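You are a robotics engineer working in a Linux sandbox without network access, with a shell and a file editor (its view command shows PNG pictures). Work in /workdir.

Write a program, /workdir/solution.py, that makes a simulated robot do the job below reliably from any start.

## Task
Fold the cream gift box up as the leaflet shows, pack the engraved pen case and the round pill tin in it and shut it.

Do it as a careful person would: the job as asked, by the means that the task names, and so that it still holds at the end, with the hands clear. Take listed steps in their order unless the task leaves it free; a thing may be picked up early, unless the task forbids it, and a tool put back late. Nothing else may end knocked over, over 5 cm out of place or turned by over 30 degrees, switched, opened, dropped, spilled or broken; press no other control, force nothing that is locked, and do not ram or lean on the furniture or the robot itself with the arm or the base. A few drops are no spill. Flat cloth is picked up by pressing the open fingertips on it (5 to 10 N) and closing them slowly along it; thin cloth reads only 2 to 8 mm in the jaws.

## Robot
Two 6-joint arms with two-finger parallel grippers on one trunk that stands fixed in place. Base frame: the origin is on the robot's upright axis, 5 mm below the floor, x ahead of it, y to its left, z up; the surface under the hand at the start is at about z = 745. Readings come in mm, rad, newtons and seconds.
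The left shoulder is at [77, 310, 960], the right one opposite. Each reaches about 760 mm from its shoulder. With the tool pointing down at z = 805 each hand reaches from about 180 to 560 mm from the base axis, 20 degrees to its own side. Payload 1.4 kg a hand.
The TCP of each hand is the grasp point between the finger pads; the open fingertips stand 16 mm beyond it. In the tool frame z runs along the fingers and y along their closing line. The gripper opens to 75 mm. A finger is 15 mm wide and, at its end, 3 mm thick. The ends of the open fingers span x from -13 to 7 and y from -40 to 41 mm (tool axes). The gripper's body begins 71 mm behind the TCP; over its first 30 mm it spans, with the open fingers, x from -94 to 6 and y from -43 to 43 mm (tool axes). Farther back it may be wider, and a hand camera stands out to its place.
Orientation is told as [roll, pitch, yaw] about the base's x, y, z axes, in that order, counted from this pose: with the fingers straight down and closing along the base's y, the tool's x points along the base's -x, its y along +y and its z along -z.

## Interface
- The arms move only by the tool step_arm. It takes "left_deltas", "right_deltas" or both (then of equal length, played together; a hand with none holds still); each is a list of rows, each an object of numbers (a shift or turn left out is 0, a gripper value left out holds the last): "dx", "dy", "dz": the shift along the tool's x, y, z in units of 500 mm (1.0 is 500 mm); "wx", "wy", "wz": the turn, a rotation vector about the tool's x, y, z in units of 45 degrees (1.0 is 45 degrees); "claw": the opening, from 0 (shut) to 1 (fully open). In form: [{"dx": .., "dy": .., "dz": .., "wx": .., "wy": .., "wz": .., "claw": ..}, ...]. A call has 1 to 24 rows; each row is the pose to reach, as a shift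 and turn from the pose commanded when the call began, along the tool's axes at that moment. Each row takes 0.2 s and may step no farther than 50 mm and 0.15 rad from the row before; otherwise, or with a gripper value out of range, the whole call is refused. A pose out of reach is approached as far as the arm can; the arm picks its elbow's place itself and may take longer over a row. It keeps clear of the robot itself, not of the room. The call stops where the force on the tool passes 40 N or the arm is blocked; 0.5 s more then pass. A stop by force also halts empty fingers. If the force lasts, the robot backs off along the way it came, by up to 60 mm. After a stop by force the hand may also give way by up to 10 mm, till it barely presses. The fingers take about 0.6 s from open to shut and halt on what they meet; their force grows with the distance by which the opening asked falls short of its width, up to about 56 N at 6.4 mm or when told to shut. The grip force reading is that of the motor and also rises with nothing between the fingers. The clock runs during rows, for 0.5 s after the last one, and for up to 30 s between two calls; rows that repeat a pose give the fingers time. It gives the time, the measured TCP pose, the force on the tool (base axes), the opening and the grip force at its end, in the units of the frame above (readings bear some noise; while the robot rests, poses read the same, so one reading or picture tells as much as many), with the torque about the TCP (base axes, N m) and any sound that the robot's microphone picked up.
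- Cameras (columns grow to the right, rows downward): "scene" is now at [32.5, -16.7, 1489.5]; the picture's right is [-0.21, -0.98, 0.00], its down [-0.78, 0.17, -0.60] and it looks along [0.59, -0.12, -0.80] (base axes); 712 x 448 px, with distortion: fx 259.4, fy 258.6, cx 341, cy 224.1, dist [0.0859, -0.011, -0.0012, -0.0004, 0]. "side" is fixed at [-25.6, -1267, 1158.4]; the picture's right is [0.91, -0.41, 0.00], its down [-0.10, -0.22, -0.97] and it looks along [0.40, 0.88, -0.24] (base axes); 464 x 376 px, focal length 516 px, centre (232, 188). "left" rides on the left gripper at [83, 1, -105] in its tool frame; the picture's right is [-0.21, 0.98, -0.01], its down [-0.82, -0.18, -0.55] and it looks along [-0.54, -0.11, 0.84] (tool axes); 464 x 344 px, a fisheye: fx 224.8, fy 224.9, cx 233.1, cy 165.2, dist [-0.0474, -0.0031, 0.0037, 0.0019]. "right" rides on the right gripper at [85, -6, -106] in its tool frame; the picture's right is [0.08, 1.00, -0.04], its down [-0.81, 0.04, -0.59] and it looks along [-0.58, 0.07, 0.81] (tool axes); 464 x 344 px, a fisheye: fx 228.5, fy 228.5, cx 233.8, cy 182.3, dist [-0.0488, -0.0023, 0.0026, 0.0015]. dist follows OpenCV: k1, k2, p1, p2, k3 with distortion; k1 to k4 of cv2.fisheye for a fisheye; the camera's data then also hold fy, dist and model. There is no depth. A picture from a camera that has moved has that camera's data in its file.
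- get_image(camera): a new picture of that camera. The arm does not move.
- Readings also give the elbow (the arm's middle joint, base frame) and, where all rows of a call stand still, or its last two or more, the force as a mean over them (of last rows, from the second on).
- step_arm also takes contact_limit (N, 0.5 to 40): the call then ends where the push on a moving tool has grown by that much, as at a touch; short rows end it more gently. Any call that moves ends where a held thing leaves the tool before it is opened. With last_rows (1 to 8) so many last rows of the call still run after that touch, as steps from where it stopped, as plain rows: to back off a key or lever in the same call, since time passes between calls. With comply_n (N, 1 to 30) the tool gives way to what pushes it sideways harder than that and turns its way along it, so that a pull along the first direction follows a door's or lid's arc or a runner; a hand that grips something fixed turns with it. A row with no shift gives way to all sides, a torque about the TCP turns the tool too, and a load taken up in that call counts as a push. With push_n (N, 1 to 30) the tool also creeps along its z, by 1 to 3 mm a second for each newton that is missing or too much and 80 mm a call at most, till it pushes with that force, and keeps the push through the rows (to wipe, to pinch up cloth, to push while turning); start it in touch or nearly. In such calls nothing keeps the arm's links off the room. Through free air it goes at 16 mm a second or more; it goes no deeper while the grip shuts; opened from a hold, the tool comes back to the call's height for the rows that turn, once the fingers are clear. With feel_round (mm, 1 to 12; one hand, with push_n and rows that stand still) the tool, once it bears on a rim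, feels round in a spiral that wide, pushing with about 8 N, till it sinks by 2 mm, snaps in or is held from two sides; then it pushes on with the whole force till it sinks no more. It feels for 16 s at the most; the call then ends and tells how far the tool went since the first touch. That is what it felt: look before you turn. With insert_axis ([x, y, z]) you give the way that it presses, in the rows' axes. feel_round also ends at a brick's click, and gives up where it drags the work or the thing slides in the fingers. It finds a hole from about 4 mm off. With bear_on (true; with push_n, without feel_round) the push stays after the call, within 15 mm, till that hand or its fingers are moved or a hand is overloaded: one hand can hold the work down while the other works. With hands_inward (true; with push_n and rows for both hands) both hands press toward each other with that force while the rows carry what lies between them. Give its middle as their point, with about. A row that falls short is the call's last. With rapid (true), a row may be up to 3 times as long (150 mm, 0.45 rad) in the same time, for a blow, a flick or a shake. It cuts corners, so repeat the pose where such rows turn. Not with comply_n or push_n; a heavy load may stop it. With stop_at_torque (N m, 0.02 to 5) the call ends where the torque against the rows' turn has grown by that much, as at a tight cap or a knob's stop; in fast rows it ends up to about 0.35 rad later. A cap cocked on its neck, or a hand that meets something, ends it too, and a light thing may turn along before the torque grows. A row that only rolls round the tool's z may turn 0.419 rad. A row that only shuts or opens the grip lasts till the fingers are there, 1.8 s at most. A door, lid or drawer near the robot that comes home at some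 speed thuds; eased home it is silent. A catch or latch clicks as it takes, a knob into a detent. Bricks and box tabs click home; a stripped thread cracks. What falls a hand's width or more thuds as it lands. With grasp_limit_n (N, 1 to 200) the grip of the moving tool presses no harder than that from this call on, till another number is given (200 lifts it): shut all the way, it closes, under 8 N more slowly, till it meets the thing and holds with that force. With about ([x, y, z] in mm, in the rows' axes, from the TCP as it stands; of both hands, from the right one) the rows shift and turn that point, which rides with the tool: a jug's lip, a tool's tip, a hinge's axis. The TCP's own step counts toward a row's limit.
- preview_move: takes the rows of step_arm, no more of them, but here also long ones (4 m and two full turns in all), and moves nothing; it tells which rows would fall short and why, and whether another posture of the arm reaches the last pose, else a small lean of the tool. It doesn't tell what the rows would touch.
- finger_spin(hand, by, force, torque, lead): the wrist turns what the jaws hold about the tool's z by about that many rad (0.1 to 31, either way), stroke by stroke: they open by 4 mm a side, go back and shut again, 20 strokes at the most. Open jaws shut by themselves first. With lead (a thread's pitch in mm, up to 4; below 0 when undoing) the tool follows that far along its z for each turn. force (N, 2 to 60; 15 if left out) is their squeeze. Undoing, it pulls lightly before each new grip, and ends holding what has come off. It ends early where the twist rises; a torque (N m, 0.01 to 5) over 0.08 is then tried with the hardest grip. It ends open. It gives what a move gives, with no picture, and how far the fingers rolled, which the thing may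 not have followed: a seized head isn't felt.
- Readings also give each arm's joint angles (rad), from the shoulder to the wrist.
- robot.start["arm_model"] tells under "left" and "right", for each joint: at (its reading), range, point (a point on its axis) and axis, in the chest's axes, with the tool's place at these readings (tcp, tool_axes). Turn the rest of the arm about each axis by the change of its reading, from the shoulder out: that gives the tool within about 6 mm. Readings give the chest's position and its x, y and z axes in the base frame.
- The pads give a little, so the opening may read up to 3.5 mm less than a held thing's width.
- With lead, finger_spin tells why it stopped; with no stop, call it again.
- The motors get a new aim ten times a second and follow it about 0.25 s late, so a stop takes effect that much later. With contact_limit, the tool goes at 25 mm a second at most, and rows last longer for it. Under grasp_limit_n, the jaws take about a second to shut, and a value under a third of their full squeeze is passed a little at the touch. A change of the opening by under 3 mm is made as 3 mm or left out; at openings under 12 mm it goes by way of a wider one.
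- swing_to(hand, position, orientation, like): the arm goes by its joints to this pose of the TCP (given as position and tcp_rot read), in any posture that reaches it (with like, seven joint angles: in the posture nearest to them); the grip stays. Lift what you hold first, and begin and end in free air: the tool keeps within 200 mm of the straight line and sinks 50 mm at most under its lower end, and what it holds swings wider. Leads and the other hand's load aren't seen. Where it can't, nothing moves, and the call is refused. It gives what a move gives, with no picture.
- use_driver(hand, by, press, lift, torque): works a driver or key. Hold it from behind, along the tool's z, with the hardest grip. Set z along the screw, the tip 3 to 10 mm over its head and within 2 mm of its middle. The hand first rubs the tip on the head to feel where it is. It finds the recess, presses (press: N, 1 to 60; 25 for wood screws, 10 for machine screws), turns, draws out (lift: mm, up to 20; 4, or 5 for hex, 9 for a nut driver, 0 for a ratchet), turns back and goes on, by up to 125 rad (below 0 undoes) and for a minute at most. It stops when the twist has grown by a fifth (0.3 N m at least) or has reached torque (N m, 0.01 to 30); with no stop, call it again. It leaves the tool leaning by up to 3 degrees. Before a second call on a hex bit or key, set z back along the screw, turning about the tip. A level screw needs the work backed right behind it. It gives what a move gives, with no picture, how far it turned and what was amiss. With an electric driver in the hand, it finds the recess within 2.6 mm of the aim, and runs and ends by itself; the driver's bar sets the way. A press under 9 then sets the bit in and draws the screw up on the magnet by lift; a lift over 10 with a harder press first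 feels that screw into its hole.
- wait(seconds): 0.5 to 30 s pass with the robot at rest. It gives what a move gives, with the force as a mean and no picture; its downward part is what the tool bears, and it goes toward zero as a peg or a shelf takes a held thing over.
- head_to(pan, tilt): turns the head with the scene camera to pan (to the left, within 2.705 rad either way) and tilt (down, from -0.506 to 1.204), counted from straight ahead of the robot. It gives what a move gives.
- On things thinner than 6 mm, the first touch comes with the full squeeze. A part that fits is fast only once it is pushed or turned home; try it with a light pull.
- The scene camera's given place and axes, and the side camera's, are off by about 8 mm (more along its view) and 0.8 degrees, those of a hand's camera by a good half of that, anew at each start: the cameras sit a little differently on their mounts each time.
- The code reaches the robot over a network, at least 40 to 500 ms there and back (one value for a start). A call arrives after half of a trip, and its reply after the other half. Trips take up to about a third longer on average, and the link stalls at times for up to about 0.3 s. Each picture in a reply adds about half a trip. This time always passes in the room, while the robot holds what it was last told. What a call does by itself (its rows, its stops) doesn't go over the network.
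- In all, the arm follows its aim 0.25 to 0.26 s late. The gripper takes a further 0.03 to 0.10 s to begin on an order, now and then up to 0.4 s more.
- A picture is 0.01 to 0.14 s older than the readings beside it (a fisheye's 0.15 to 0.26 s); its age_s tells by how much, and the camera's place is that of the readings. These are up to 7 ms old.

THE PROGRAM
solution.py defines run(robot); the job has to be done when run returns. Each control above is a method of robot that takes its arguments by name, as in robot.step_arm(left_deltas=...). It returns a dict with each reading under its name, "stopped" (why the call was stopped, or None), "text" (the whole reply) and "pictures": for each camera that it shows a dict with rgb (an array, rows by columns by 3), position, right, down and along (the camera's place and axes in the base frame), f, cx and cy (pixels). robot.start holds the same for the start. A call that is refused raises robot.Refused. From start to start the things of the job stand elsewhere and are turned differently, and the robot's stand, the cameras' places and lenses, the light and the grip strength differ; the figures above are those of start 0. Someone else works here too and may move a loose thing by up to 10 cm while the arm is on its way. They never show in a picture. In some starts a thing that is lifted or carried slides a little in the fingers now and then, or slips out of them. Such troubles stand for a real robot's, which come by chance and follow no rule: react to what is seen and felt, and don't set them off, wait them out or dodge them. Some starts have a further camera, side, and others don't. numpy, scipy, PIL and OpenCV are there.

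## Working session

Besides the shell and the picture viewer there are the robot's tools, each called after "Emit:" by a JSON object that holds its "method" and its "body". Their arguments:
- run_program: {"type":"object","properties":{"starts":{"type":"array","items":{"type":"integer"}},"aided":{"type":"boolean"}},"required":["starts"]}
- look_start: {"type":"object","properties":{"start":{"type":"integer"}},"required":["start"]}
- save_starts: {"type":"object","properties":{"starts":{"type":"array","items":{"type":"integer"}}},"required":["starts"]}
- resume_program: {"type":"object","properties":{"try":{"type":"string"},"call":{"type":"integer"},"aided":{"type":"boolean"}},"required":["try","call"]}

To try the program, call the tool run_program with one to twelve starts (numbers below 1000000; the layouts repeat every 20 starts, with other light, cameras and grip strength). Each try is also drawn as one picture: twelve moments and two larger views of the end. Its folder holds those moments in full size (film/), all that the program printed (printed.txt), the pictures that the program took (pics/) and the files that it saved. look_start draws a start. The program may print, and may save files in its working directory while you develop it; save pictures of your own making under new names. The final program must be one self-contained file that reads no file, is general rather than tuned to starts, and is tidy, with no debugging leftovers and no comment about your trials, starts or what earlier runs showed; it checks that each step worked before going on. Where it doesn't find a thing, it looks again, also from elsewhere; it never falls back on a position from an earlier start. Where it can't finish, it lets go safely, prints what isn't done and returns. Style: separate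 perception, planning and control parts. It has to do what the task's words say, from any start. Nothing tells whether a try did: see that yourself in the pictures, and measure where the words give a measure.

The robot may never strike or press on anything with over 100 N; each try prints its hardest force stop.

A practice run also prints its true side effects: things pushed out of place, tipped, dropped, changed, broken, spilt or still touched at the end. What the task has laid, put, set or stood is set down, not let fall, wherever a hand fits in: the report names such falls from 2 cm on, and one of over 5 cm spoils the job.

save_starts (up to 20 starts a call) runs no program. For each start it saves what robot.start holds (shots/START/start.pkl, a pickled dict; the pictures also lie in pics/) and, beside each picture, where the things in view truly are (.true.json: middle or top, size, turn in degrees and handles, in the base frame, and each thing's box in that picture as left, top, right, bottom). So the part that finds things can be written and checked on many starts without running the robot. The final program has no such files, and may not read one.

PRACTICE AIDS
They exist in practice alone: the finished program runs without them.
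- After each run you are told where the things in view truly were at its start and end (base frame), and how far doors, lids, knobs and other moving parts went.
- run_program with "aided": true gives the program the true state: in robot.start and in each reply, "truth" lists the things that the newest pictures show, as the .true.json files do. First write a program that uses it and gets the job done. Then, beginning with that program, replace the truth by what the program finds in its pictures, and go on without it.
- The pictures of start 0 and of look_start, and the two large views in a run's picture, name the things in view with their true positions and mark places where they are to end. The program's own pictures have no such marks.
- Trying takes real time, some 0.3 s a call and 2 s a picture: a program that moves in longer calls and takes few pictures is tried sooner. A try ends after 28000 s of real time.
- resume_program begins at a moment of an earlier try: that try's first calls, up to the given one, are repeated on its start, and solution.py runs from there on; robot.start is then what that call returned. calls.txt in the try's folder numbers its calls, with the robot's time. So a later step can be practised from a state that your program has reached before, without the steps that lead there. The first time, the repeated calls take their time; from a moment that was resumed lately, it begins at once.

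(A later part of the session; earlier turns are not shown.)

```bash
cd /workdir/dev && cat see.py
```

```text
def sample(image, pixels):
    at = np.asarray(pixels, np.float32).reshape(len(pixels), -1, 2)
    values = cv2.remap(image, at, None, cv2.INTER_LINEAR)
    return values.reshape(pixels.shape[:-1] + image.shape[2:])


def grid(*axes):
    return np.stack(np.meshgrid(*axes, indexing="ij"), -1).astype(float)


def split(values):
    """The level that best parts some values into two groups."""
    values = np.sort(values)
    low = np.arange(1, len(values))
    sums = np.cumsum(values - values.mean())[:-1]
    return values[np.argmax(sums ** 2 / (low * (len(values) - low)))]


class Picture(Camera):
    """A picture whose pixels are sorted into the pale card and the warmer, darker table top."""

    def __init__(self, pic, height):
        super().__init__(pic)
        self.rgb, self.bloom = self.rgb.astype(np.float32), 0.0
        self.smooth = cv2.GaussianBlur(self.rgb, (0, 0), 0.8)
        work = grid(np.arange(230, 560, 8), np.arange(-450, 450, 8), [height]).reshape(-1, 3)
        colours = sample(self.smooth, self.project(work))
        colours = np.vstack([colours[colours.sum(1) > 45], [[90, 50, 40], [200, 200, 180]]])
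        redness = colours[:, 0] / (colours.sum(1) + 20)
        warm = redness > split(redness)
        self.table, rest = np.median(colours[warm], 0), colours[~warm]
        self.card = np.median(rest[rest.sum(1) > 0.7 * np.percentile(rest.sum(1), 92)], 0)
        weights = np.array([-self.table[1:].sum() / self.table[0], 1, 1])
        weights = (weights / max(self.card @ weights, 20)).astype(np.float32)
        self.pale = self.rgb @ weights
        self.light = self.rgb.sum(-1) / np.float32(self.card.sum())
        lit = self.smooth.sum(-1) / np.float32(self.card.sum())
        self.vote = np.clip((self.smooth @ weights / np.maximum(lit, 0.1) - 0.55) * 4, -1, np.clip(lit * 6 - 1.5, 0, 1))


class HandPicture(Picture):
    """A picture from a hand's camera, whose true place follows from the arm's model."""

    def __init__(self, pic, height, model, q, drive):
        super().__init__(pic, height)
        pos, rot = forward(model.hand, q)
        self.mount = rot.T @ (self.pos - pos), rot.T @ self.rot
        self.model, self.posture = model, (q, drive, model.weight(q))
        self.locate()

    def locate(self):
        pos, rot = self.model.pose(*self.posture)
        self.pos = pos + rot @ (self.mount[0] + self.model.camera_shift)
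        self.rot = rot @ self.model.camera_tilt @ self.mount[1]


class Rim:
    """Points spread along the edges of all panels."""

    def __init__(self, box, spacing=6.0):
        self.blend, self.outward, cuts = {}, {}, []
        flat = box.folded(dict.fromkeys(box.angles, 0.0))
        for name, panel in box.panels.items():
            corners, rows, outward = np.eye(len(panel.outline)), [], []
            for i, edge in enumerate(np.roll(panel.outline, -1, 0) - panel.outline):
                count = int(np.linalg.norm(edge) / spacing)
                for share in (np.arange(count) + 0.5) / max(count, 1):
                    row = corners[i] * (1 - share) + corners[(i + 1) % len(corners)] * share
                    x, y = row @ panel.outline
                    if not (name == "inner" and x > panel.length - 1 and TABS[0] < abs(y) / box.size[0] < TABS[1]):
                        rows.append(row)
                        outward.append(unit([edge[1], -edge[0], 0]))
            self.blend[name], self.outward[name] = np.array(rows), np.array(outward)
        points, outward, _ = self.on(flat)
        self.cut = flat.distances(points + outward).min(0) > 0.5 - CARD / 2

    def points(self, box):
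        return np.vstack([blend @ box.corners(name) for name, blend in self.blend.items()])

    def on(self, box):
        axes = {name: box.frame(name)[1] for name in self.blend}
        return (self.points(box), np.vstack([out @ axes[name].T for name, out in self.outward.items()]),
                np.vstack([np.tile(axes[name][:, 2], (len(out), 1)) for name, out in self.outward.items()]))

    def seen(self, box, camera):
        """Which points lie on the box's outline, and which on a cut edge in front of other card."""
        points, outward, normal = self.on(box)
        distance = np.linalg.norm(points - camera.pos, axis=1)[:, None]
        view = (points - camera.pos) / distance
        face, edge = (view * normal).sum(1)[:, None], (view * outward).sum(1)[:, None]
        across = (outward * face - normal * edge) * np.sign(face) / np.maximum(np.hypot(face, edge), 1e-6)
        shift = normal * np.sign(face) * np.where(edge < 0, CARD / 2, -CARD / 2)
        reach = across * 3 * distance / camera.focal[0]
        probes = [points + shift + across * 0.6, points + shift + reach, points - reach, points + outward * 0.3]
        close, outer, inner, own = box.hit(camera.pos, np.array(probes))
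        outline = np.isinf(close) & np.isinf(outer) & np.isfinite(inner)
        ridge = self.cut & (edge[:, 0] < -0.4) & (own > 0.999) & np.isfinite(outer) & np.isfinite(inner)
        return outline, ridge, shift * outline[:, None], np.cross(normal, outward), across


class Edges:
    """Where a picture shows the box's edges, looked for within some pixels of where they are expected."""

    def __init__(self, rim, box, picture, reach):
        outline, ridge, shift, along, across = rim.seen(box, picture)
        points = rim.points(box) + shift
        pixels = picture.project(points)
        tangent = picture.project(points + along) - pixels
        normal = tangent[:, ::-1] * [1, -1] / np.maximum(np.linalg.norm(tangent, axis=1), 1e-9)[:, None]
        normal *= np.sign(((picture.project(points + across) - pixels) * normal).sum(1))[:, None]
        steps = np.arange(-reach - 3, reach + 3.1, 0.5)
        probes = (pixels[:, None, None] + normal[:, None, None] * steps[:, None, None]
                  + tangent[:, None, None] * np.linspace(-2.5, 2.5, 3)[:, None])
        pale, light, vote = (sample(image, probes).mean(2) for image in (picture.pale, picture.light, picture.vote))
        drop = pale[:, 4:-8] - pale[:, 8:-4]
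        dip = ((light[:, 2:-10] + light[:, 10:-2]) / 2 - light[:, 6:-6]) / np.maximum(light.mean(1)[:, None], 0.1)
        on_table = (vote[:, 1:-11] > -0.2) & (vote[:, 12:] < -0.3)
        on_card = light[:, 10:-2] > 1.06 * light[:, 6:-6]
        strength = np.where(outline[:, None], drop, dip)
        rated = strength * np.where(outline[:, None], on_table, on_card & ridge[:, None])
        best, rows = np.clip(rated.argmax(1), 1, rated.shape[1] - 2), np.arange(len(points))
        before, peak, after = (strength[rows, best + k] for k in (-1, 0, 1))
        offset = steps[6 + best] + 0.25 * np.clip((after - before) / np.maximum(2 * peak - before - after, 1e-6), -2, 2)
        framed = (probes.min((1, 2)) > 0).all(1) & (probes.max((1, 2)) < np.array(picture.pale.shape[::-1]) - 1).all(1)
        self.found = (rated[rows, best] > 0.1) & framed
        self.share = (self.found & outline).sum() / max((framed & outline).sum(), 1)
        self.pixels, self.normal = (pixels + normal * offset[:, None])[self.found], normal[self.found]
        self.shift, self.outline, self.picture = shift[self.found], outline[self.found], picture

    def misses(self, points):
        pixels = self.picture.project(points[self.found] + self.shift)
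        return ((pixels - self.pixels) * self.normal).sum(1) + self.picture.bloom * self.outline


def fit(misses, start, noise, rounds=4):
    """Robust least squares for unknowns that are scaled to be about 0 plus or minus 1."""
    x, unit_steps = np.array(start, float), np.eye(len(start))
    for _ in range(rounds):
        now = misses(x) / noise
        slopes = np.column_stack([(misses(x + step * 1e-3) / noise - now) / 1e-3 for step in unit_steps])
        change = np.zeros(len(x))
        for _ in range(6):
            weighted = slopes.T / (1 + 3 * (now + slopes @ change) ** 2)
            change = -np.linalg.solve(weighted @ slopes + unit_steps, weighted @ now + x)
        x += change
    return x


class TopView:
    """A picture redrawn on the table's plane, as seen from above."""

    STEP, CORNER, SHAPE = 2.0, np.array([100.0, -760.0]), (400, 760)

    def __init__(self, picture, height):
        self.picture, self.height = picture, height
        self.points = grid(*(c + self.STEP * np.arange(n) for c, n in zip(self.CORNER, self.SHAPE)), [height])[:, :, 0]
        pixels, sights = picture.project(self.points), (self.points - picture.pos).astype(np.float32)
        self.rays = sights / np.linalg.norm(sights, axis=-1, keepdims=True)
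        self.rgb, self.vote = sample(picture.smooth, pixels), sample(picture.vote, pixels)
        self.shown = sample(np.ones_like(picture.vote), pixels) > 0.99

    def keep(self, mask):
        self.shown &= mask
        self.vote *= self.shown

    def hide(self, balls):
        """Leaves out what some balls cover."""
        sights = (balls[:, :3] - self.picture.pos).astype(np.float32)
        tangents = np.sqrt(np.maximum((sights ** 2).sum(1) - (balls[:, 3] + 5) ** 2, 0))
        free = self.shown.copy()
        free[self.shown] = (self.rays[self.shown] @ sights[tangents > 60].T < tangents[tangents > 60]).all(1)
        self.keep(free)

    def cells(self, points):
        eye = self.picture.pos
        ground = eye + (points - eye) * ((eye[2] - self.height) / np.maximum(eye[2] - points[:, 2], 5))[:, None]
        return ((ground[:, :2] - self.CORNER) / self.STEP)[:, ::-1]

    def drawn(self, solids):
        """What some convex solids, each given by its corners, cover."""
        mask = np.zeros(self.SHAPE, np.uint8)
        for corners in solids:
            cv2.fillConvexPoly(mask, cv2.convexHull(np.round(self.cells(corners) * 16).astype(np.int32)), 1, shift=4)
        return mask

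    def hull(self, mask):
        cells = cv2.convexHull(np.argwhere(mask).astype(np.int32))
        return cv2.approxPolyDP(cells, 1.5, True)[:, 0] * self.STEP + self.CORNER

    def search(self, votes, solids, ring, coarse=1):
        """The shift at which some solids cover the most votes, with the fewest in a ring round them."""
        mask = self.drawn(solids)
        pattern = 2.0 * mask - cv2.dilate(mask, disc(ring / self.STEP))
        x, y, w, h = cv2.boundingRect((pattern != 0).astype(np.uint8))
        if min(w, h) < 4:
            return -np.inf, np.zeros(3)
        pattern = pattern[y:y + h:coarse, x:x + w:coarse].astype(np.float32)
        scores = cv2.matchTemplate(np.pad(votes, 30)[::coarse, ::coarse].astype(np.float32), pattern, cv2.TM_CCORR)
        cell = np.array(np.unravel_index(scores.argmax(), scores.shape)) * coarse - 30 - (y, x)
        return scores.max() / np.abs(pattern).sum(), np.r_[cell * self.STEP, 0]


def disc(radius):
    return cv2.getStructuringElement(cv2.MORPH_ELLIPSE, (2 * int(radius) + 1,) * 2)


def largest(mask, radius):
    """The largest patch of a mask, without its parts that are thinner than a disc."""
    count, labels, stats, _ = cv2.connectedComponentsWithStats(cv2.morphologyEx(mask.astype(np.uint8), cv2.MORPH_OPEN, disc(radius)))
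    return labels == (1 + stats[1:, cv2.CC_STAT_AREA].argmax() if count > 1 else -1)


def search_box(view, box, turns):
    """The best place for a box of a known shape, and how well it fits there (1 at most)."""
    tries = [box.placed(box.origin, box.yaw + np.radians(angle)) for angle in turns]
    (score, shift), box = max(((view.search(view.vote, b.slabs(), 20, 2), b) for b in tries), key=lambda t: t[0][0])
    return box.placed(box.origin + shift, box.yaw), score


def least(name):
    """The smallest angle that a crease can have: only the ears are free to bend backward."""
    return -48 if "ear" in name else 0


def likeness(view, rim, box):
    """How well a shape covers the card in a picture, and has its cut edges where card turns dark."""
    picture, (_, ridge, _, _, across) = view.picture, rim.seen(box, view.picture)
    points = rim.points(box)[ridge]
    edge, behind = (sample(picture.smooth, picture.project(np.vstack([p, box.origin]))).sum(-1) + 1
                    for p in (points, points + 7 * across[ridge]))
    return view.vote[view.drawn(box.slabs()) > 0].sum() + 60 * (np.clip(1 - edge / behind, 0, 0.3) - 0.07).sum()


def search_folds(box, loose, score):
    """Tries each crease at all its angles, the loosest first and in the finest steps."""
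    for name in sorted(loose, key=loose.get, reverse=True) * 2:
        angles = np.r_[box.angles[name], np.arange(least(name), 115, 4 if loose[name] > 5 else 8)]
        box = max((box.folded({name: angle}) for angle in angles), key=score)
    return box


def fit_box(picture, rim, box, loose):
    """Brings the box's edges onto the picture's."""
    spread = np.r_[15, 15, 0.08, list(loose.values())]

    def shape(x):
        x = x * spread
        angles = {name: max(box.angles[name] + change, least(name) - 3) for name, change in zip(loose, x[3:])}
        if box.angles["base"] and "back" in angles:
            angles["base"] = -angles["back"]
        return box.placed(box.origin + [x[0], x[1], 0], box.yaw + x[2]).folded(angles)

    x = np.zeros(len(spread))
    for reach in (4, 3, 2, 1.5):
        edges = Edges(rim, shape(x), picture, reach)
        x = fit(lambda x, edges=edges: edges.misses(rim.points(shape(x))), x, reach / 2, 2)
    return shape(x)


def unlike(rgb, colour, darkest, brightest):
    """How far pixels are from all shades of a colour."""
    shade = np.clip((rgb * colour).sum(-1) / (colour ** 2).sum(-1), darkest, brightest)[..., None] * colour
    return np.linalg.norm(rgb - shade, axis=-1) / np.linalg.norm(shade, axis=-1)


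def misfit(view, box):
    """The area in square cm where the table shows in place of card, and that where card shows beside the box."""
    mask, shaded = view.drawn(box.slabs()), view.drawn(box.slabs(box.overhanging(view.picture.pos)))
    missing = (cv2.erode(mask - shaded, disc(1)) > 0) & (view.vote < -0.5) & (view.rgb.sum(-1) > 0.5 * view.picture.table.sum())
    extra = (cv2.dilate(mask, disc(15)) > cv2.dilate(mask, disc(2))) & (view.vote > 0.8)
    return np.array([missing.sum(), extra.sum()]) * view.STEP ** 2 / 100


class Table:
    """The table top's outline, the part of the picture that shows it, and the leaflet that stands on it."""

    def __init__(self, view, box):
        blank = cv2.dilate(view.drawn(box.slabs()), disc(5)) > 0
        top = largest((view.vote < 0) & (unlike(view.rgb, view.picture.table, 0.6, 1.6) < 0.15) | blank, 14)
        top &= self.beyond_near_edge(view, top, blank)
        self.outline = view.hull(top & ~blank)
        within = beyond(view.points[..., :2], self.outline) < -4
        board = largest(within & (view.vote > 0.3) & ~blank, 12)
        self.bare = within & (cv2.dilate(board.astype(np.uint8), disc(6)) == 0)
        self.leaflet = self.stand(view, board) if board.sum() * view.STEP ** 2 > 9000 else None

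    @staticmethod
    def beyond_near_edge(view, top, blank):
        """Cuts off the table's legs, which show below its near edge."""
        x, y = view.points[..., 0], view.points[..., 1]
        first, columns = top.argmax(0), np.arange(top.shape[1])
        open_edge = top.any(0) & ~blank[first, columns] & (abs(y[0]) < 420)
        slope, start = siegelslopes(x[first, columns][open_edge], y[0, open_edge])
        return x > start + slope * y - 3

    @staticmethod
    def stand(view, board):
        """A plate that rises from the leaflet's lower edge: its middle, axes and half size."""
        hull = view.hull(board)
        sides = np.roll(hull, -1, 0) - hull
        along = unit([*sides[sides[:, 1].argmin()], 0])
        back = np.cross(EZ, along)
        points = view.points[board]
        foot = points[points @ back < (points @ back).min() + 30] @ along
        up = unit(EZ + 0.3 * back)
        middle = back * ((points @ back).min() - 4) + along * (foot.min() + foot.max()) / 2 + EZ * view.height + up * 155
        return middle, np.column_stack([along, up, np.cross(along, up)]), np.array([np.ptp(foot) / 2 + 10, 175, 0])


def usual_colour(view, where):
    """The colour that prevails round each place, among the given places."""
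    light = view.rgb.mean(-1, keepdims=True) + 1
    parts = np.dstack([120 * view.rgb / light, light])
    filled = np.where(where[..., None], parts, np.median(parts[where], 0) if where.any() else 0)
    parts = cv2.medianBlur(np.clip(filled, 0, 255).astype(np.uint8), 81) + np.float32(0.5)
    return parts[..., :3] * parts[..., 3:] / 120


def search_thing(view, floor, thing, near):
    """The best place for a thing on the table or the box's floor, and how well it fits there."""
    bare = view.shown & (view.drawn([near.corners()] if near else []) == 0)
    ground = np.where(floor[..., None], usual_colour(view, bare & floor), usual_colour(view, bare & ~floor))
    if near:
        view.keep(cv2.dilate(view.drawn([near.corners()]), disc(20)) > 0)
    golden = 1 - view.rgb[..., 2] / (view.rgb[..., 0] + 1) * ground[..., 0] / ground[..., 2]
    on_card = unlike(view.rgb, ground, 0.9, 2.0) / 0.08 * (golden < 0.2) if thing.round else golden / 0.09
    odd = np.where(floor, on_card, unlike(view.rgb, ground, 0.55, 1.15) / 0.08)
    bright = view.rgb[..., 1] > np.where(floor, 0.7, 0.55) * view.picture.card[1]
    votes = np.where(view.shown, np.clip(odd - 1.6, -1, 1), -0.3)
    votes = np.where((bright == thing.round) & (votes > 0), votes * 0.6, votes)
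    tries = [thing.placed(thing.centre, yaw) for yaw in np.arange(0, np.pi, np.pi if thing.round else np.pi / 60)]
    (score, shift), thing = max(((view.search(votes, [t.corners()], 10), t) for t in tries), key=lambda t: t[0][0])
    thing = thing.placed(thing.centre + shift, thing.yaw)
    tries = [Thing(thing.size * scale, thing.centre, thing.yaw) for scale in (0.94, 1.0, 1.06)]
    (score, shift), thing = max(((view.search(votes, [t.corners()], 10), t) for t in tries), key=lambda t: t[0][0])
    return thing.placed(thing.centre + shift, thing.yaw), score


def calibrate(box, scene, views):
    """Fits the blank's size and place, the head camera's place and the arms' errors to all pictures at once.

    Also tells what share of the blank's outline was found in each picture.
    """
    rim, models = Rim(box), list({view.model.hand: view.model for view in views}.values())
    spread = np.r_[[15.0, 15, 5], [30, 30, 12], 0.1, [8.0] * 3, [0.012] * 3, [0.5] * 3]
    told_pos, told_rot = scene.pos, scene.rot

    def apply(x):
        size, shift, yaw, place, tilt, bloom = np.split(x[:len(spread)] * spread, [3, 6, 7, 10, 13])
        scene.pos, scene.rot, scene.bloom = told_pos + place, from_rotvec(tilt) @ told_rot, bloom[2]
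        for model, scores in zip(models, x[len(spread):].reshape(-1, len(ArmModel.SPREAD))):
            model.set(scores)
        for view in views:
            view.locate()
            view.bloom = bloom[HANDS.index(view.model.hand)]
        return Box(box.size + size, box.origin + shift, box.yaw + yaw[0], box.angles)

    def misses(x):
        points = rim.points(apply(x))
        return np.concatenate([e.misses(points) for e in edges])

    x = np.zeros(len(spread) + len(models) * len(ArmModel.SPREAD))
    for reach in (45, 30, 20, 12, 8, 5, 3, 2, 2):
        shape = apply(x)
        edges = [Edges(rim, shape, scene, min(reach, 8))] + [Edges(rim, shape, view, reach) for view in views]
        x = fit(misses, x, reach / 2, 1)
    return apply(x), np.array([e.share for e in edges])


class Eyes:
    """Takes pictures and keeps the world up to date from them."""

    def __init__(self, robot, arms, world):
        self.robot, self.arms, self.world = robot, arms, world
        self.height, self.first, self.rim = 745.0, None, None

    def shot(self, camera):
        return self.robot.get_image(camera=camera)["pictures"][camera]

    def through(self, hand):
        self.arms.pause()
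        return HandPicture(self.shot(hand), self.height, self.arms.models[hand], self.arms.q[hand], self.arms.pull(hand))

    def overview(self):
        picture = Picture(self.shot("scene"), self.height)
        picture.pos, picture.rot, picture.bloom = self.first.pos, self.first.rot, self.first.bloom
        return self.from_above(picture)

    def from_above(self, picture):
        view = TopView(picture, self.height)
        view.keep(self.world.table.bare)
        for hand in HANDS:
            view.hide(self.arms.balls(hand))
        return view

    def box_view(self):
        view = self.overview()
        for thing in self.world.things.values():
            view.hide(thing.balls)
        return view

    def find_blank(self):
        for pan, nod in ((0, 1.1), (0.25, 1.0), (-0.25, 1.0)):
            self.robot.head_to(pan=pan, tilt=nod)
            self.robot.wait(seconds=1)
            shot = self.shot("scene")
            view, finds = TopView(Picture(shot, self.height), self.height), []
            for yaw in (0, np.pi):
                box = search_box(view, Box((195, 175, 51), (420, 0, self.height), yaw), range(-88, 90, 4))[0]
                picture = Picture(shot, self.height)
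                finds.append((*calibrate(box, picture, []), picture))
            box, share, self.first = max(finds, key=lambda find: find[1][0])
            if share[0] > 0.5:
                self.adopt(box)
                return True
        return False

    def learn(self, views):
        box, shares = calibrate(self.world.box, self.first, views)
        hands = np.array([view.model.hand for view in views])
        if all(np.median(shares[1:][hands == hand]) > 0.45 for hand in HANDS):
            self.adopt(box)
            self.world.doubt = 0.0

    def adopt(self, box):
        self.height, self.rim = box.origin[2], Rim(box)
        self.world.box, self.world.table = box, Table(TopView(self.first, self.height), box)

    def box_moved(self):
        return misfit(self.box_view(), self.world.box)[0] > 9

    def track(self, expected):
        """Finds the box again: it may be as a move was to leave it, as it was before, or otherwise."""
        before, view, finds = self.world.box, self.box_view(), []
        changed = {name: 12.0 for name, angle in expected.angles.items() if name != "base" and angle != before.angles[name]}
        loose = {name: changed.get(name, 1.5) for name in before.panels if name != "base"}
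        guesses = {expected, before}
        if 12 < before.slope("lid") < 45:
            guesses |= {guess.folded({"base": -guess.angles["back"]}) for guess in guesses if not guess.angles["base"]}

        def score(box):
            misses = np.array([[(box.angles[name] - guess.angles[name]) / spread for name, spread in loose.items()]
                               for guess in (expected, before)])
            return likeness(view, self.rim, box) - 12 * np.minimum(misses ** 2 + [[0], [0.7]], 6).min(0).sum()

        for turns, searched in ((range(-10, 11, 2), changed), (range(-60, 61, 3), loose)):
            for guess in guesses:
                box = search_folds(fit_box(view.picture, self.rim, search_box(view, guess, turns)[0], {}), searched, score)
                finds.append(fit_box(view.picture, self.rim, box, {n: s for n, s in loose.items() if n in changed or box.angles[n]}))
            self.world.box = max(finds, key=score)
            if misfit(view, self.world.box).sum() < 7:
                return

    def find_thing(self, name, hand=None, near=None):
        """Looks for a thing from the head or from a hand, everywhere or near a guess."""
        view, box = self.from_above(self.through(hand)) if hand else self.overview(), self.world.box
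        for thing in (thing for known, thing in self.world.things.items() if known != name):
            view.hide(thing.balls)
        base, *rest = box.slabs()
        view.keep((cv2.dilate(view.drawn(rest), disc(2)) == 0) & (view.points[..., 0] < 790))
        thing, score = search_thing(view, view.drawn([base]) > 0, THINGS[name].placed((near.centre if near else box.origin), 0), near)
        found = score > (0.27 if near else 0.4)
        sight = unit(thing.centre - view.picture.pos)
        if hand and near and sight[2] > -0.8:
            vague = unit(sight * [1, 1, 0])
            thing = thing.placed(thing.centre + vague * (vague @ (near.centre - thing.centre)), thing.yaw)
        if found:
            inside = (np.abs((thing.centre - box.origin) @ box.rot)[:2] < box.size[:2] / 2).all()
            self.world.things[name] = thing.placed([*thing.centre[:2], self.height + CARD * inside], thing.yaw)
        return found
```

```bash
cd /workdir/dev && cat job.py && cat off.py
```

```text
# ======================================================================================
# The job
# ======================================================================================

class Job:
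    """Takes the leaflet's steps in their order and looks after each whether it worked."""

    def __init__(self, robot):
        self.world, self.arms = World(), Arms(robot)
        self.eyes = Eyes(robot, self.arms, self.world)
        self.planner = Planner(self.arms.models, self.world)
        self.hands = Hands(self.arms, self.planner, self.world)
        self.stages = {"finding the blank and the things": self.survey,
                       "raising the sides": self.raise_sides,
                       "turning the ears in": self.turn_ears,
                       "rolling the front wall in": self.lock_front,
                       "folding the lid's wings and flap": self.fold_lid,
                       "packing the pen case and the pill tin": self.pack,
                       "shutting the lid": self.shut}

    def angle(self, name):
        return self.world.box.angles[name]

    @staticmethod
    def until(done, tries, complaint, enough=None):
        """Counts tries until something is done; after the last one, it has to be good enough at least."""
        for attempt in range(tries):
            if done():
                return
            yield attempt
        if not (enough or done)():
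            raise Failed(complaint)

    def carry_out(self, strokes, perform, expected):
        try:
            self.hands.hover(strokes[-1])
            if self.eyes.box_moved():
                self.hands.park(strokes[-1].hand)
                expected = self.world.box
            else:
                perform(*strokes)
        except Stopped:
            self.hands.let_go()
        self.eyes.track(expected)

    def do(self, step, perform, outcome, attempt):
        strokes = self.arrange(step, min(4 * attempt, 12))
        self.carry_out(strokes, perform, self.world.box.folded(outcome))

    def arrange(self, step, vary=0):
        """The strokes for a step; the box is first moved to a better place if that is needed."""
        for wanted in (5, 2, 0, 0):
            strokes, margin = self.planner.choose(step(self.world.box), vary)
            if margin > wanted or not self.make_room(step, max(margin + 2, 0)):
                break
        else:
            strokes = self.planner.choose(step(self.world.box), vary)[0]
        if not strokes:
            raise Failed("there is no room for the hands")
        return strokes

    def make_room(self, step, wanted):
        move = self.planner.rearrangement(step, wanted)
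        if move is None:
            return False
        goal, transport, taken = move
        for name in THINGS:
            for attempt in self.until(lambda: not in_the_way(self.world.things[name], self.world.box, taken), 5, f"the {name} is in the way"):
                self.move_thing(name, self.planner.spare_spots(name, taken), attempt)
        strokes = self.planner.choose(transport(goal, self.world.box))[0]
        if strokes:
            self.carry_out(strokes, self.hands.drag if transport is to_drag else self.hands.pinch, goal)
        return True

    def find_thing(self, name, near=None):
        near = near or self.world.things.get(name)
        if (near and self.eyes.find_thing(name, near=near)) or self.eyes.find_thing(name):
            return
        self.world.things.pop(name, None)
        for hand, aim in self.planner.lookouts():
            self.hands.go(hand, aim)
            found = self.eyes.find_thing(name, hand)
            self.hands.park(hand)
            if found:
                return
        raise Failed(f"the {name} is nowhere to be seen")

    def move_thing(self, name, goals, attempt):
        """Takes a thing, after a close look at it, to the first of the goals that can be reached."""
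        expected = None
        try:
            stroke = self.planner.thing_move(name, goals, 3 * attempt)
            self.hands.hover(stroke)
            if self.eyes.find_thing(name, stroke.hand, self.world.things[name]) or attempt > 1:
                stroke = stroke.redrawn(self.world.things[name])
                self.hands.hover(stroke)
                self.hands.move_thing(stroke)
                expected = stroke.goal
            self.hands.park(stroke.hand)
        except Stopped:
            self.hands.let_go()
        self.find_thing(name, expected)
        self.eyes.track(self.world.box)

    def survey(self):
        self.hands.let_go()
        for _ in self.until(lambda: not self.world.doubt, 4, "the blank is not seen clearly"):
            if self.eyes.find_blank():
                views = [view for hand in HANDS for view in self.look_round(hand)]
                if not self.eyes.box_moved():
                    self.eyes.learn(views)
        self.arms.aim = {hand: self.arms.at(hand) for hand in HANDS}
        for name in THINGS:
            self.find_thing(name)

    def look_round(self, hand):
        for aim in self.planner.viewpoints(hand, 14):
            try:
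                self.hands.go(hand, aim)
                yield self.eyes.through(hand)
            except Stopped:
                self.hands.let_go()
        self.hands.park(hand)

    def lift_edge(self, name):
        """Brings a flat panel's edge off the table, far enough for a finger to get under it."""
        for attempt in self.until(lambda: self.world.box.lift(name) > 7.5, 12, f"the {name} stays flat"):
            self.do(partial(to_lift_edge, name), self.hands.roll, {name: 14}, attempt)

    def raise_sides(self):
        def room(name):
            lifted = self.world.box.folded({name: 14})
            return min(self.planner.choose(to_lift_edge(name, self.world.box))[1], self.planner.choose(to_raise_side(name, lifted))[1])

        for name in sorted(SIDES, key=room, reverse=True):
            for attempt in self.until(lambda: self.angle(name) > 70, 5, f"the {name} doesn't stand", lambda: self.angle(name) > 58):
                self.lift_edge(name)
                self.do(partial(to_raise_side, name), self.hands.hook, {name: 82}, attempt)

    def turn_ears(self):
        for name in EARS:
            for attempt in self.until(lambda: self.angle(name) > 80, 4, f"the {name} doesn't stay in", lambda: self.angle(name) > 70):
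                self.do(partial(to_turn_ear, name, 157 + 10 * (self.angle(name) > 65)), self.hands.pinch, {name: 90}, attempt)

    def lock_front(self):
        def locked():
            return self.angle("front") > 80 and self.world.box.slope("inner") > 230

        for attempt in self.until(locked, 10, "the front wall doesn't lock"):
            if self.angle("front") < 22:
                self.lift_edge("inner")
                self.do(to_raise_front, self.hands.pinch, dict(zip(FRONT, (46, 1, 10))), attempt)
            elif self.world.box.slope("inner") < 85:
                self.do(to_crease_top, self.hands.pinch, dict(zip(FRONT, (40, 50, 10))), attempt // 3)
            else:
                self.do(to_curl_inner, self.hands.curl, {**dict(zip(FRONT, (89, 81, 98))), **dict.fromkeys(SIDES, 89)}, attempt // 3)

    def fold_lid(self):
        for attempt in self.until(lambda: self.world.box.slope("lid") > 9, 4, "the back wall doesn't come up"):
            for name in (*WINGS, "flap"):
                self.lift_edge(name)
            self.do(to_raise_back, self.hands.pinch, {"back": 20}, attempt)
        for name, most, rest in ((WINGS[0], 169, 97), (WINGS[1], 169, 97), ("flap", 104, 57)):
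            for attempt in self.until(lambda: self.angle(name) > rest - 11, 4, f"the {name} doesn't stay up", lambda: self.angle(name) > rest - 17):
                self.do(partial(to_fold_on_lid, name, most + 3 * attempt), self.hands.hook, {name: rest}, attempt)
                for retry in self.until(lambda: self.angle("base") > -8, 3, "the box stays tipped up"):
                    self.do(to_level, self.hands.level, {"base": 0}, retry)

    def pack(self):
        self.arrange(to_shut)
        for name in [*THINGS] * 2:
            self.find_thing(name)
            for attempt in self.until(lambda: packed(self.world.things[name], self.world.box), 6, f"the {name} is not in the box"):
                self.move_thing(name, [seat(name, self.world.box)], attempt)

    def shut(self):
        def is_shut():
            return self.world.box.slope("lid") > 174 and self.angle("flap") > 78

        for attempt in self.until(is_shut, 4, "the lid doesn't stay shut"):
            self.do(to_shut, self.hands.shut, {"back": 90, "lid": 91, "flap": 89}, attempt)


def run(robot):
    job = Job(robot)
    remaining = list(job.stages)
    try:
        while remaining:
            job.stages[remaining[0]]()
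            remaining.pop(0)
    except (Failed, Stopped, robot.Refused) as trouble:
        job.hands.let_go()
        print(f"Stopped because {trouble}. Not done: {'; '.join(remaining)}.")
    else:
        print("The box is folded, packed and shut.")
import pickle,glob,json,os,sys,time,zlib
os.environ['OMP_NUM_THREADS']=os.environ['OPENBLAS_NUM_THREADS']='1'
exec(open('/workdir/dev/final.py').read())
np.set_printoptions(precision=1,suppress=True,linewidth=200)
SHORT = {'lid flap':'flap','right front ear':'front ear-','left front ear':'front ear+','right back ear':'back ear-','left back ear':'back ear+','left lid wing':'wing+','right lid wing':'wing-','lid':'lid','inner wall':'inner','wall top':'top','front wall':'front','back wall':'back','left side':'side+','right side':'side-','engraved pen case':'pen case','round pill tin':'pill tin'}
def nick(k): return k.replace('ront ear', 'e').replace('ack ear', 'e').replace('side', 's').replace('wing', 'w')
def I(v): return ','.join(str(int(round(x))) for x in np.ravel(v))
def items(f):
    with open(f,'rb') as f:
        while True:
            try: yield pickle.load(f)
            except (EOFError,pickle.UnpicklingError): return
class Run:
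    def __init__(s,name):
        s.dir=sorted(glob.glob('/workdir/runs/'+name.replace(':','_start')))[0]; s.L={}; s.T={}; T={}; s.last={}
        for e in items(s.dir+'/log.pkl'):
            s.L[e[0]]=e
            for t in e[3].get('truth') or []:
                k=t['name'].replace('cream gift box','').strip(); T[SHORT.get(k,k)]=dict(t,n=e[0])
            if 'left_position' in e[3]: last=e[3]
            s.T[e[0]]=dict(T); s.last[e[0]]=last
        s.S=dict(items(s.dir+'/states.pkl')) if os.path.exists(s.dir+'/states.pkl') else {}
    def state(s,n): return s.S[max([k for k in s.S if k<=n] or [min(s.S)])]
    def job(s,n,before=None):
        """A Job as it was at call n; its robot replays the pictures from n on."""
        S=s.state(n if before is None else before); run=s
        class Rb:
            start=s.last[n]; k=n; Refused=KeyError
            def get_image(r,camera): return run.L[min(k for k,e in run.L.items() if k>=r.k and e[1]=='get_image' and e[2]['camera']==camera)][3]
            def head_to(r,**k): pass
            def wait(r,**k): return r.start
        J=Job(Rb()); w,A,E=J.world,J.arms,J.eyes; st=s.L[n][4] or S
        w.box=Box(*S['box']); w.table=Table.__new__(Table); vars(w.table).update(S['table']); w.things={k:Thing(*t) for k,t in S['things'].items()}; w.doubt=0
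        for h in HANDS: A.models[h].set(S['scores'][h]); A.sent[h]=Aim(**st['sent'][h]); A.aim[h]=Aim(**st['aim'][h])
        A.drive=st['drive']; E.first=World(); E.first.pos,E.first.rot,E.first.bloom=S['cam']; E.height,E.rim=w.box.origin[2],Rim(w.box)
        return J
    def own(s,c):
        G=s.state(0)['gauge']; return turn(EZ,G['yaw'])@(np.array(c)-G['true'])+G['mine']
    def truebox(s,n):
        S=s.state(n); T=s.T[n]; b=Box(*S['box']); y=np.radians(T['']['yaw']+180)+S['gauge']['yaw']; y+=2*np.pi*np.round((b.yaw-y)/2/np.pi)
        return Box(b.size,[*s.own(T['']['centre'])[:2],b.origin[2]],y,{k:t['now'] for k,t in T.items() if 'now' in t})
def felt(A,h):
    J=levers(h,A.q[h],TIP); w=1/(A.FRICTION*JOINT_STIFFNESS); strain=inverse(h,A.sent[h].pos,A.sent[h].rot)[0]-A.q[h]
    return np.linalg.lstsq(J*w[:,None],(strain-A.drive[h]*A.FRICTION+A.DROOP)*JOINT_STIFFNESS*w,rcond=None)[0]
def overlay(pic,boxes,centre,S=3,w=340,h=200,things=()):
    im=cv2.resize(np.clip(pic.rgb[...,::-1],0,255).astype(np.uint8),None,fx=S,fy=S,interpolation=cv2.INTER_CUBIC)
    for b,col in zip(boxes,((0,200,0),(255,0,0))):
        for k in b.panels: cv2.polylines(im,[np.round((pic.project(b.corners(k))+.5)*S).astype(np.int32)],True,col,1)
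    for t in things: cv2.polylines(im,[cv2.convexHull(np.round((pic.project(t.corners())+.5)*S).astype(np.int32))],True,(255,255,0),1)
    if centre is None: return im
    im=cv2.copyMakeBorder(im,h,h,w,w,cv2.BORDER_CONSTANT); cx,cy=(pic.project(centre)*S).astype(int); return im[cy:cy+2*h,cx:cx+2*w].copy()
def sheet(ims,cols):
    ims=list(ims)
    while len(ims)%cols: ims.append(ims[0]*0)
    cv2.imwrite('/tmp/a.png',np.vstack([np.hstack(ims[i:i+cols]) for i in range(0,len(ims),cols)]))
def why(P,ss,n=3):
    ok=sorted([s for s in ss if P.rate(s,-150)],key=lambda s:-s.margin)
    for s in ok[:n]:
        print(s.hand,round(s.margin),round(s.cost,1),'reach,furn,things,box:',end='')
        for a,b in s.keys:
            q,sp=P.models[s.hand].joints(a); B=arm_balls(s.hand,q,a); print('  ',I([leeway(q,sp),P.off_furniture(B),P.off_things(B,s.touch),P.off_box(B,b,s.touch)]),end='')
        print()
def crop(v,c,mark=None,things=()):
    im=v.rgb.copy(); im[~v.shown]*=.45
    if mark is not None: im[mark]=(0,255,0)
    im=cv2.resize(np.clip(im,0,255).astype(np.uint8),None,fx=2,fy=2)
    for t,col in zip(things,((0,255,0),(0,255,255))): cv2.polylines(im,[cv2.convexHull(np.round(v.cells(t.corners())*2+.5).astype(np.int32))],True,col,1)
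    im=cv2.copyMakeBorder(im,150,150,200,200,cv2.BORDER_CONSTANT); x,y=(v.cells(np.array([c]))[0]*2).astype(int); return im[y:y+300,x:x+400][::-1,::-1,::-1]
```

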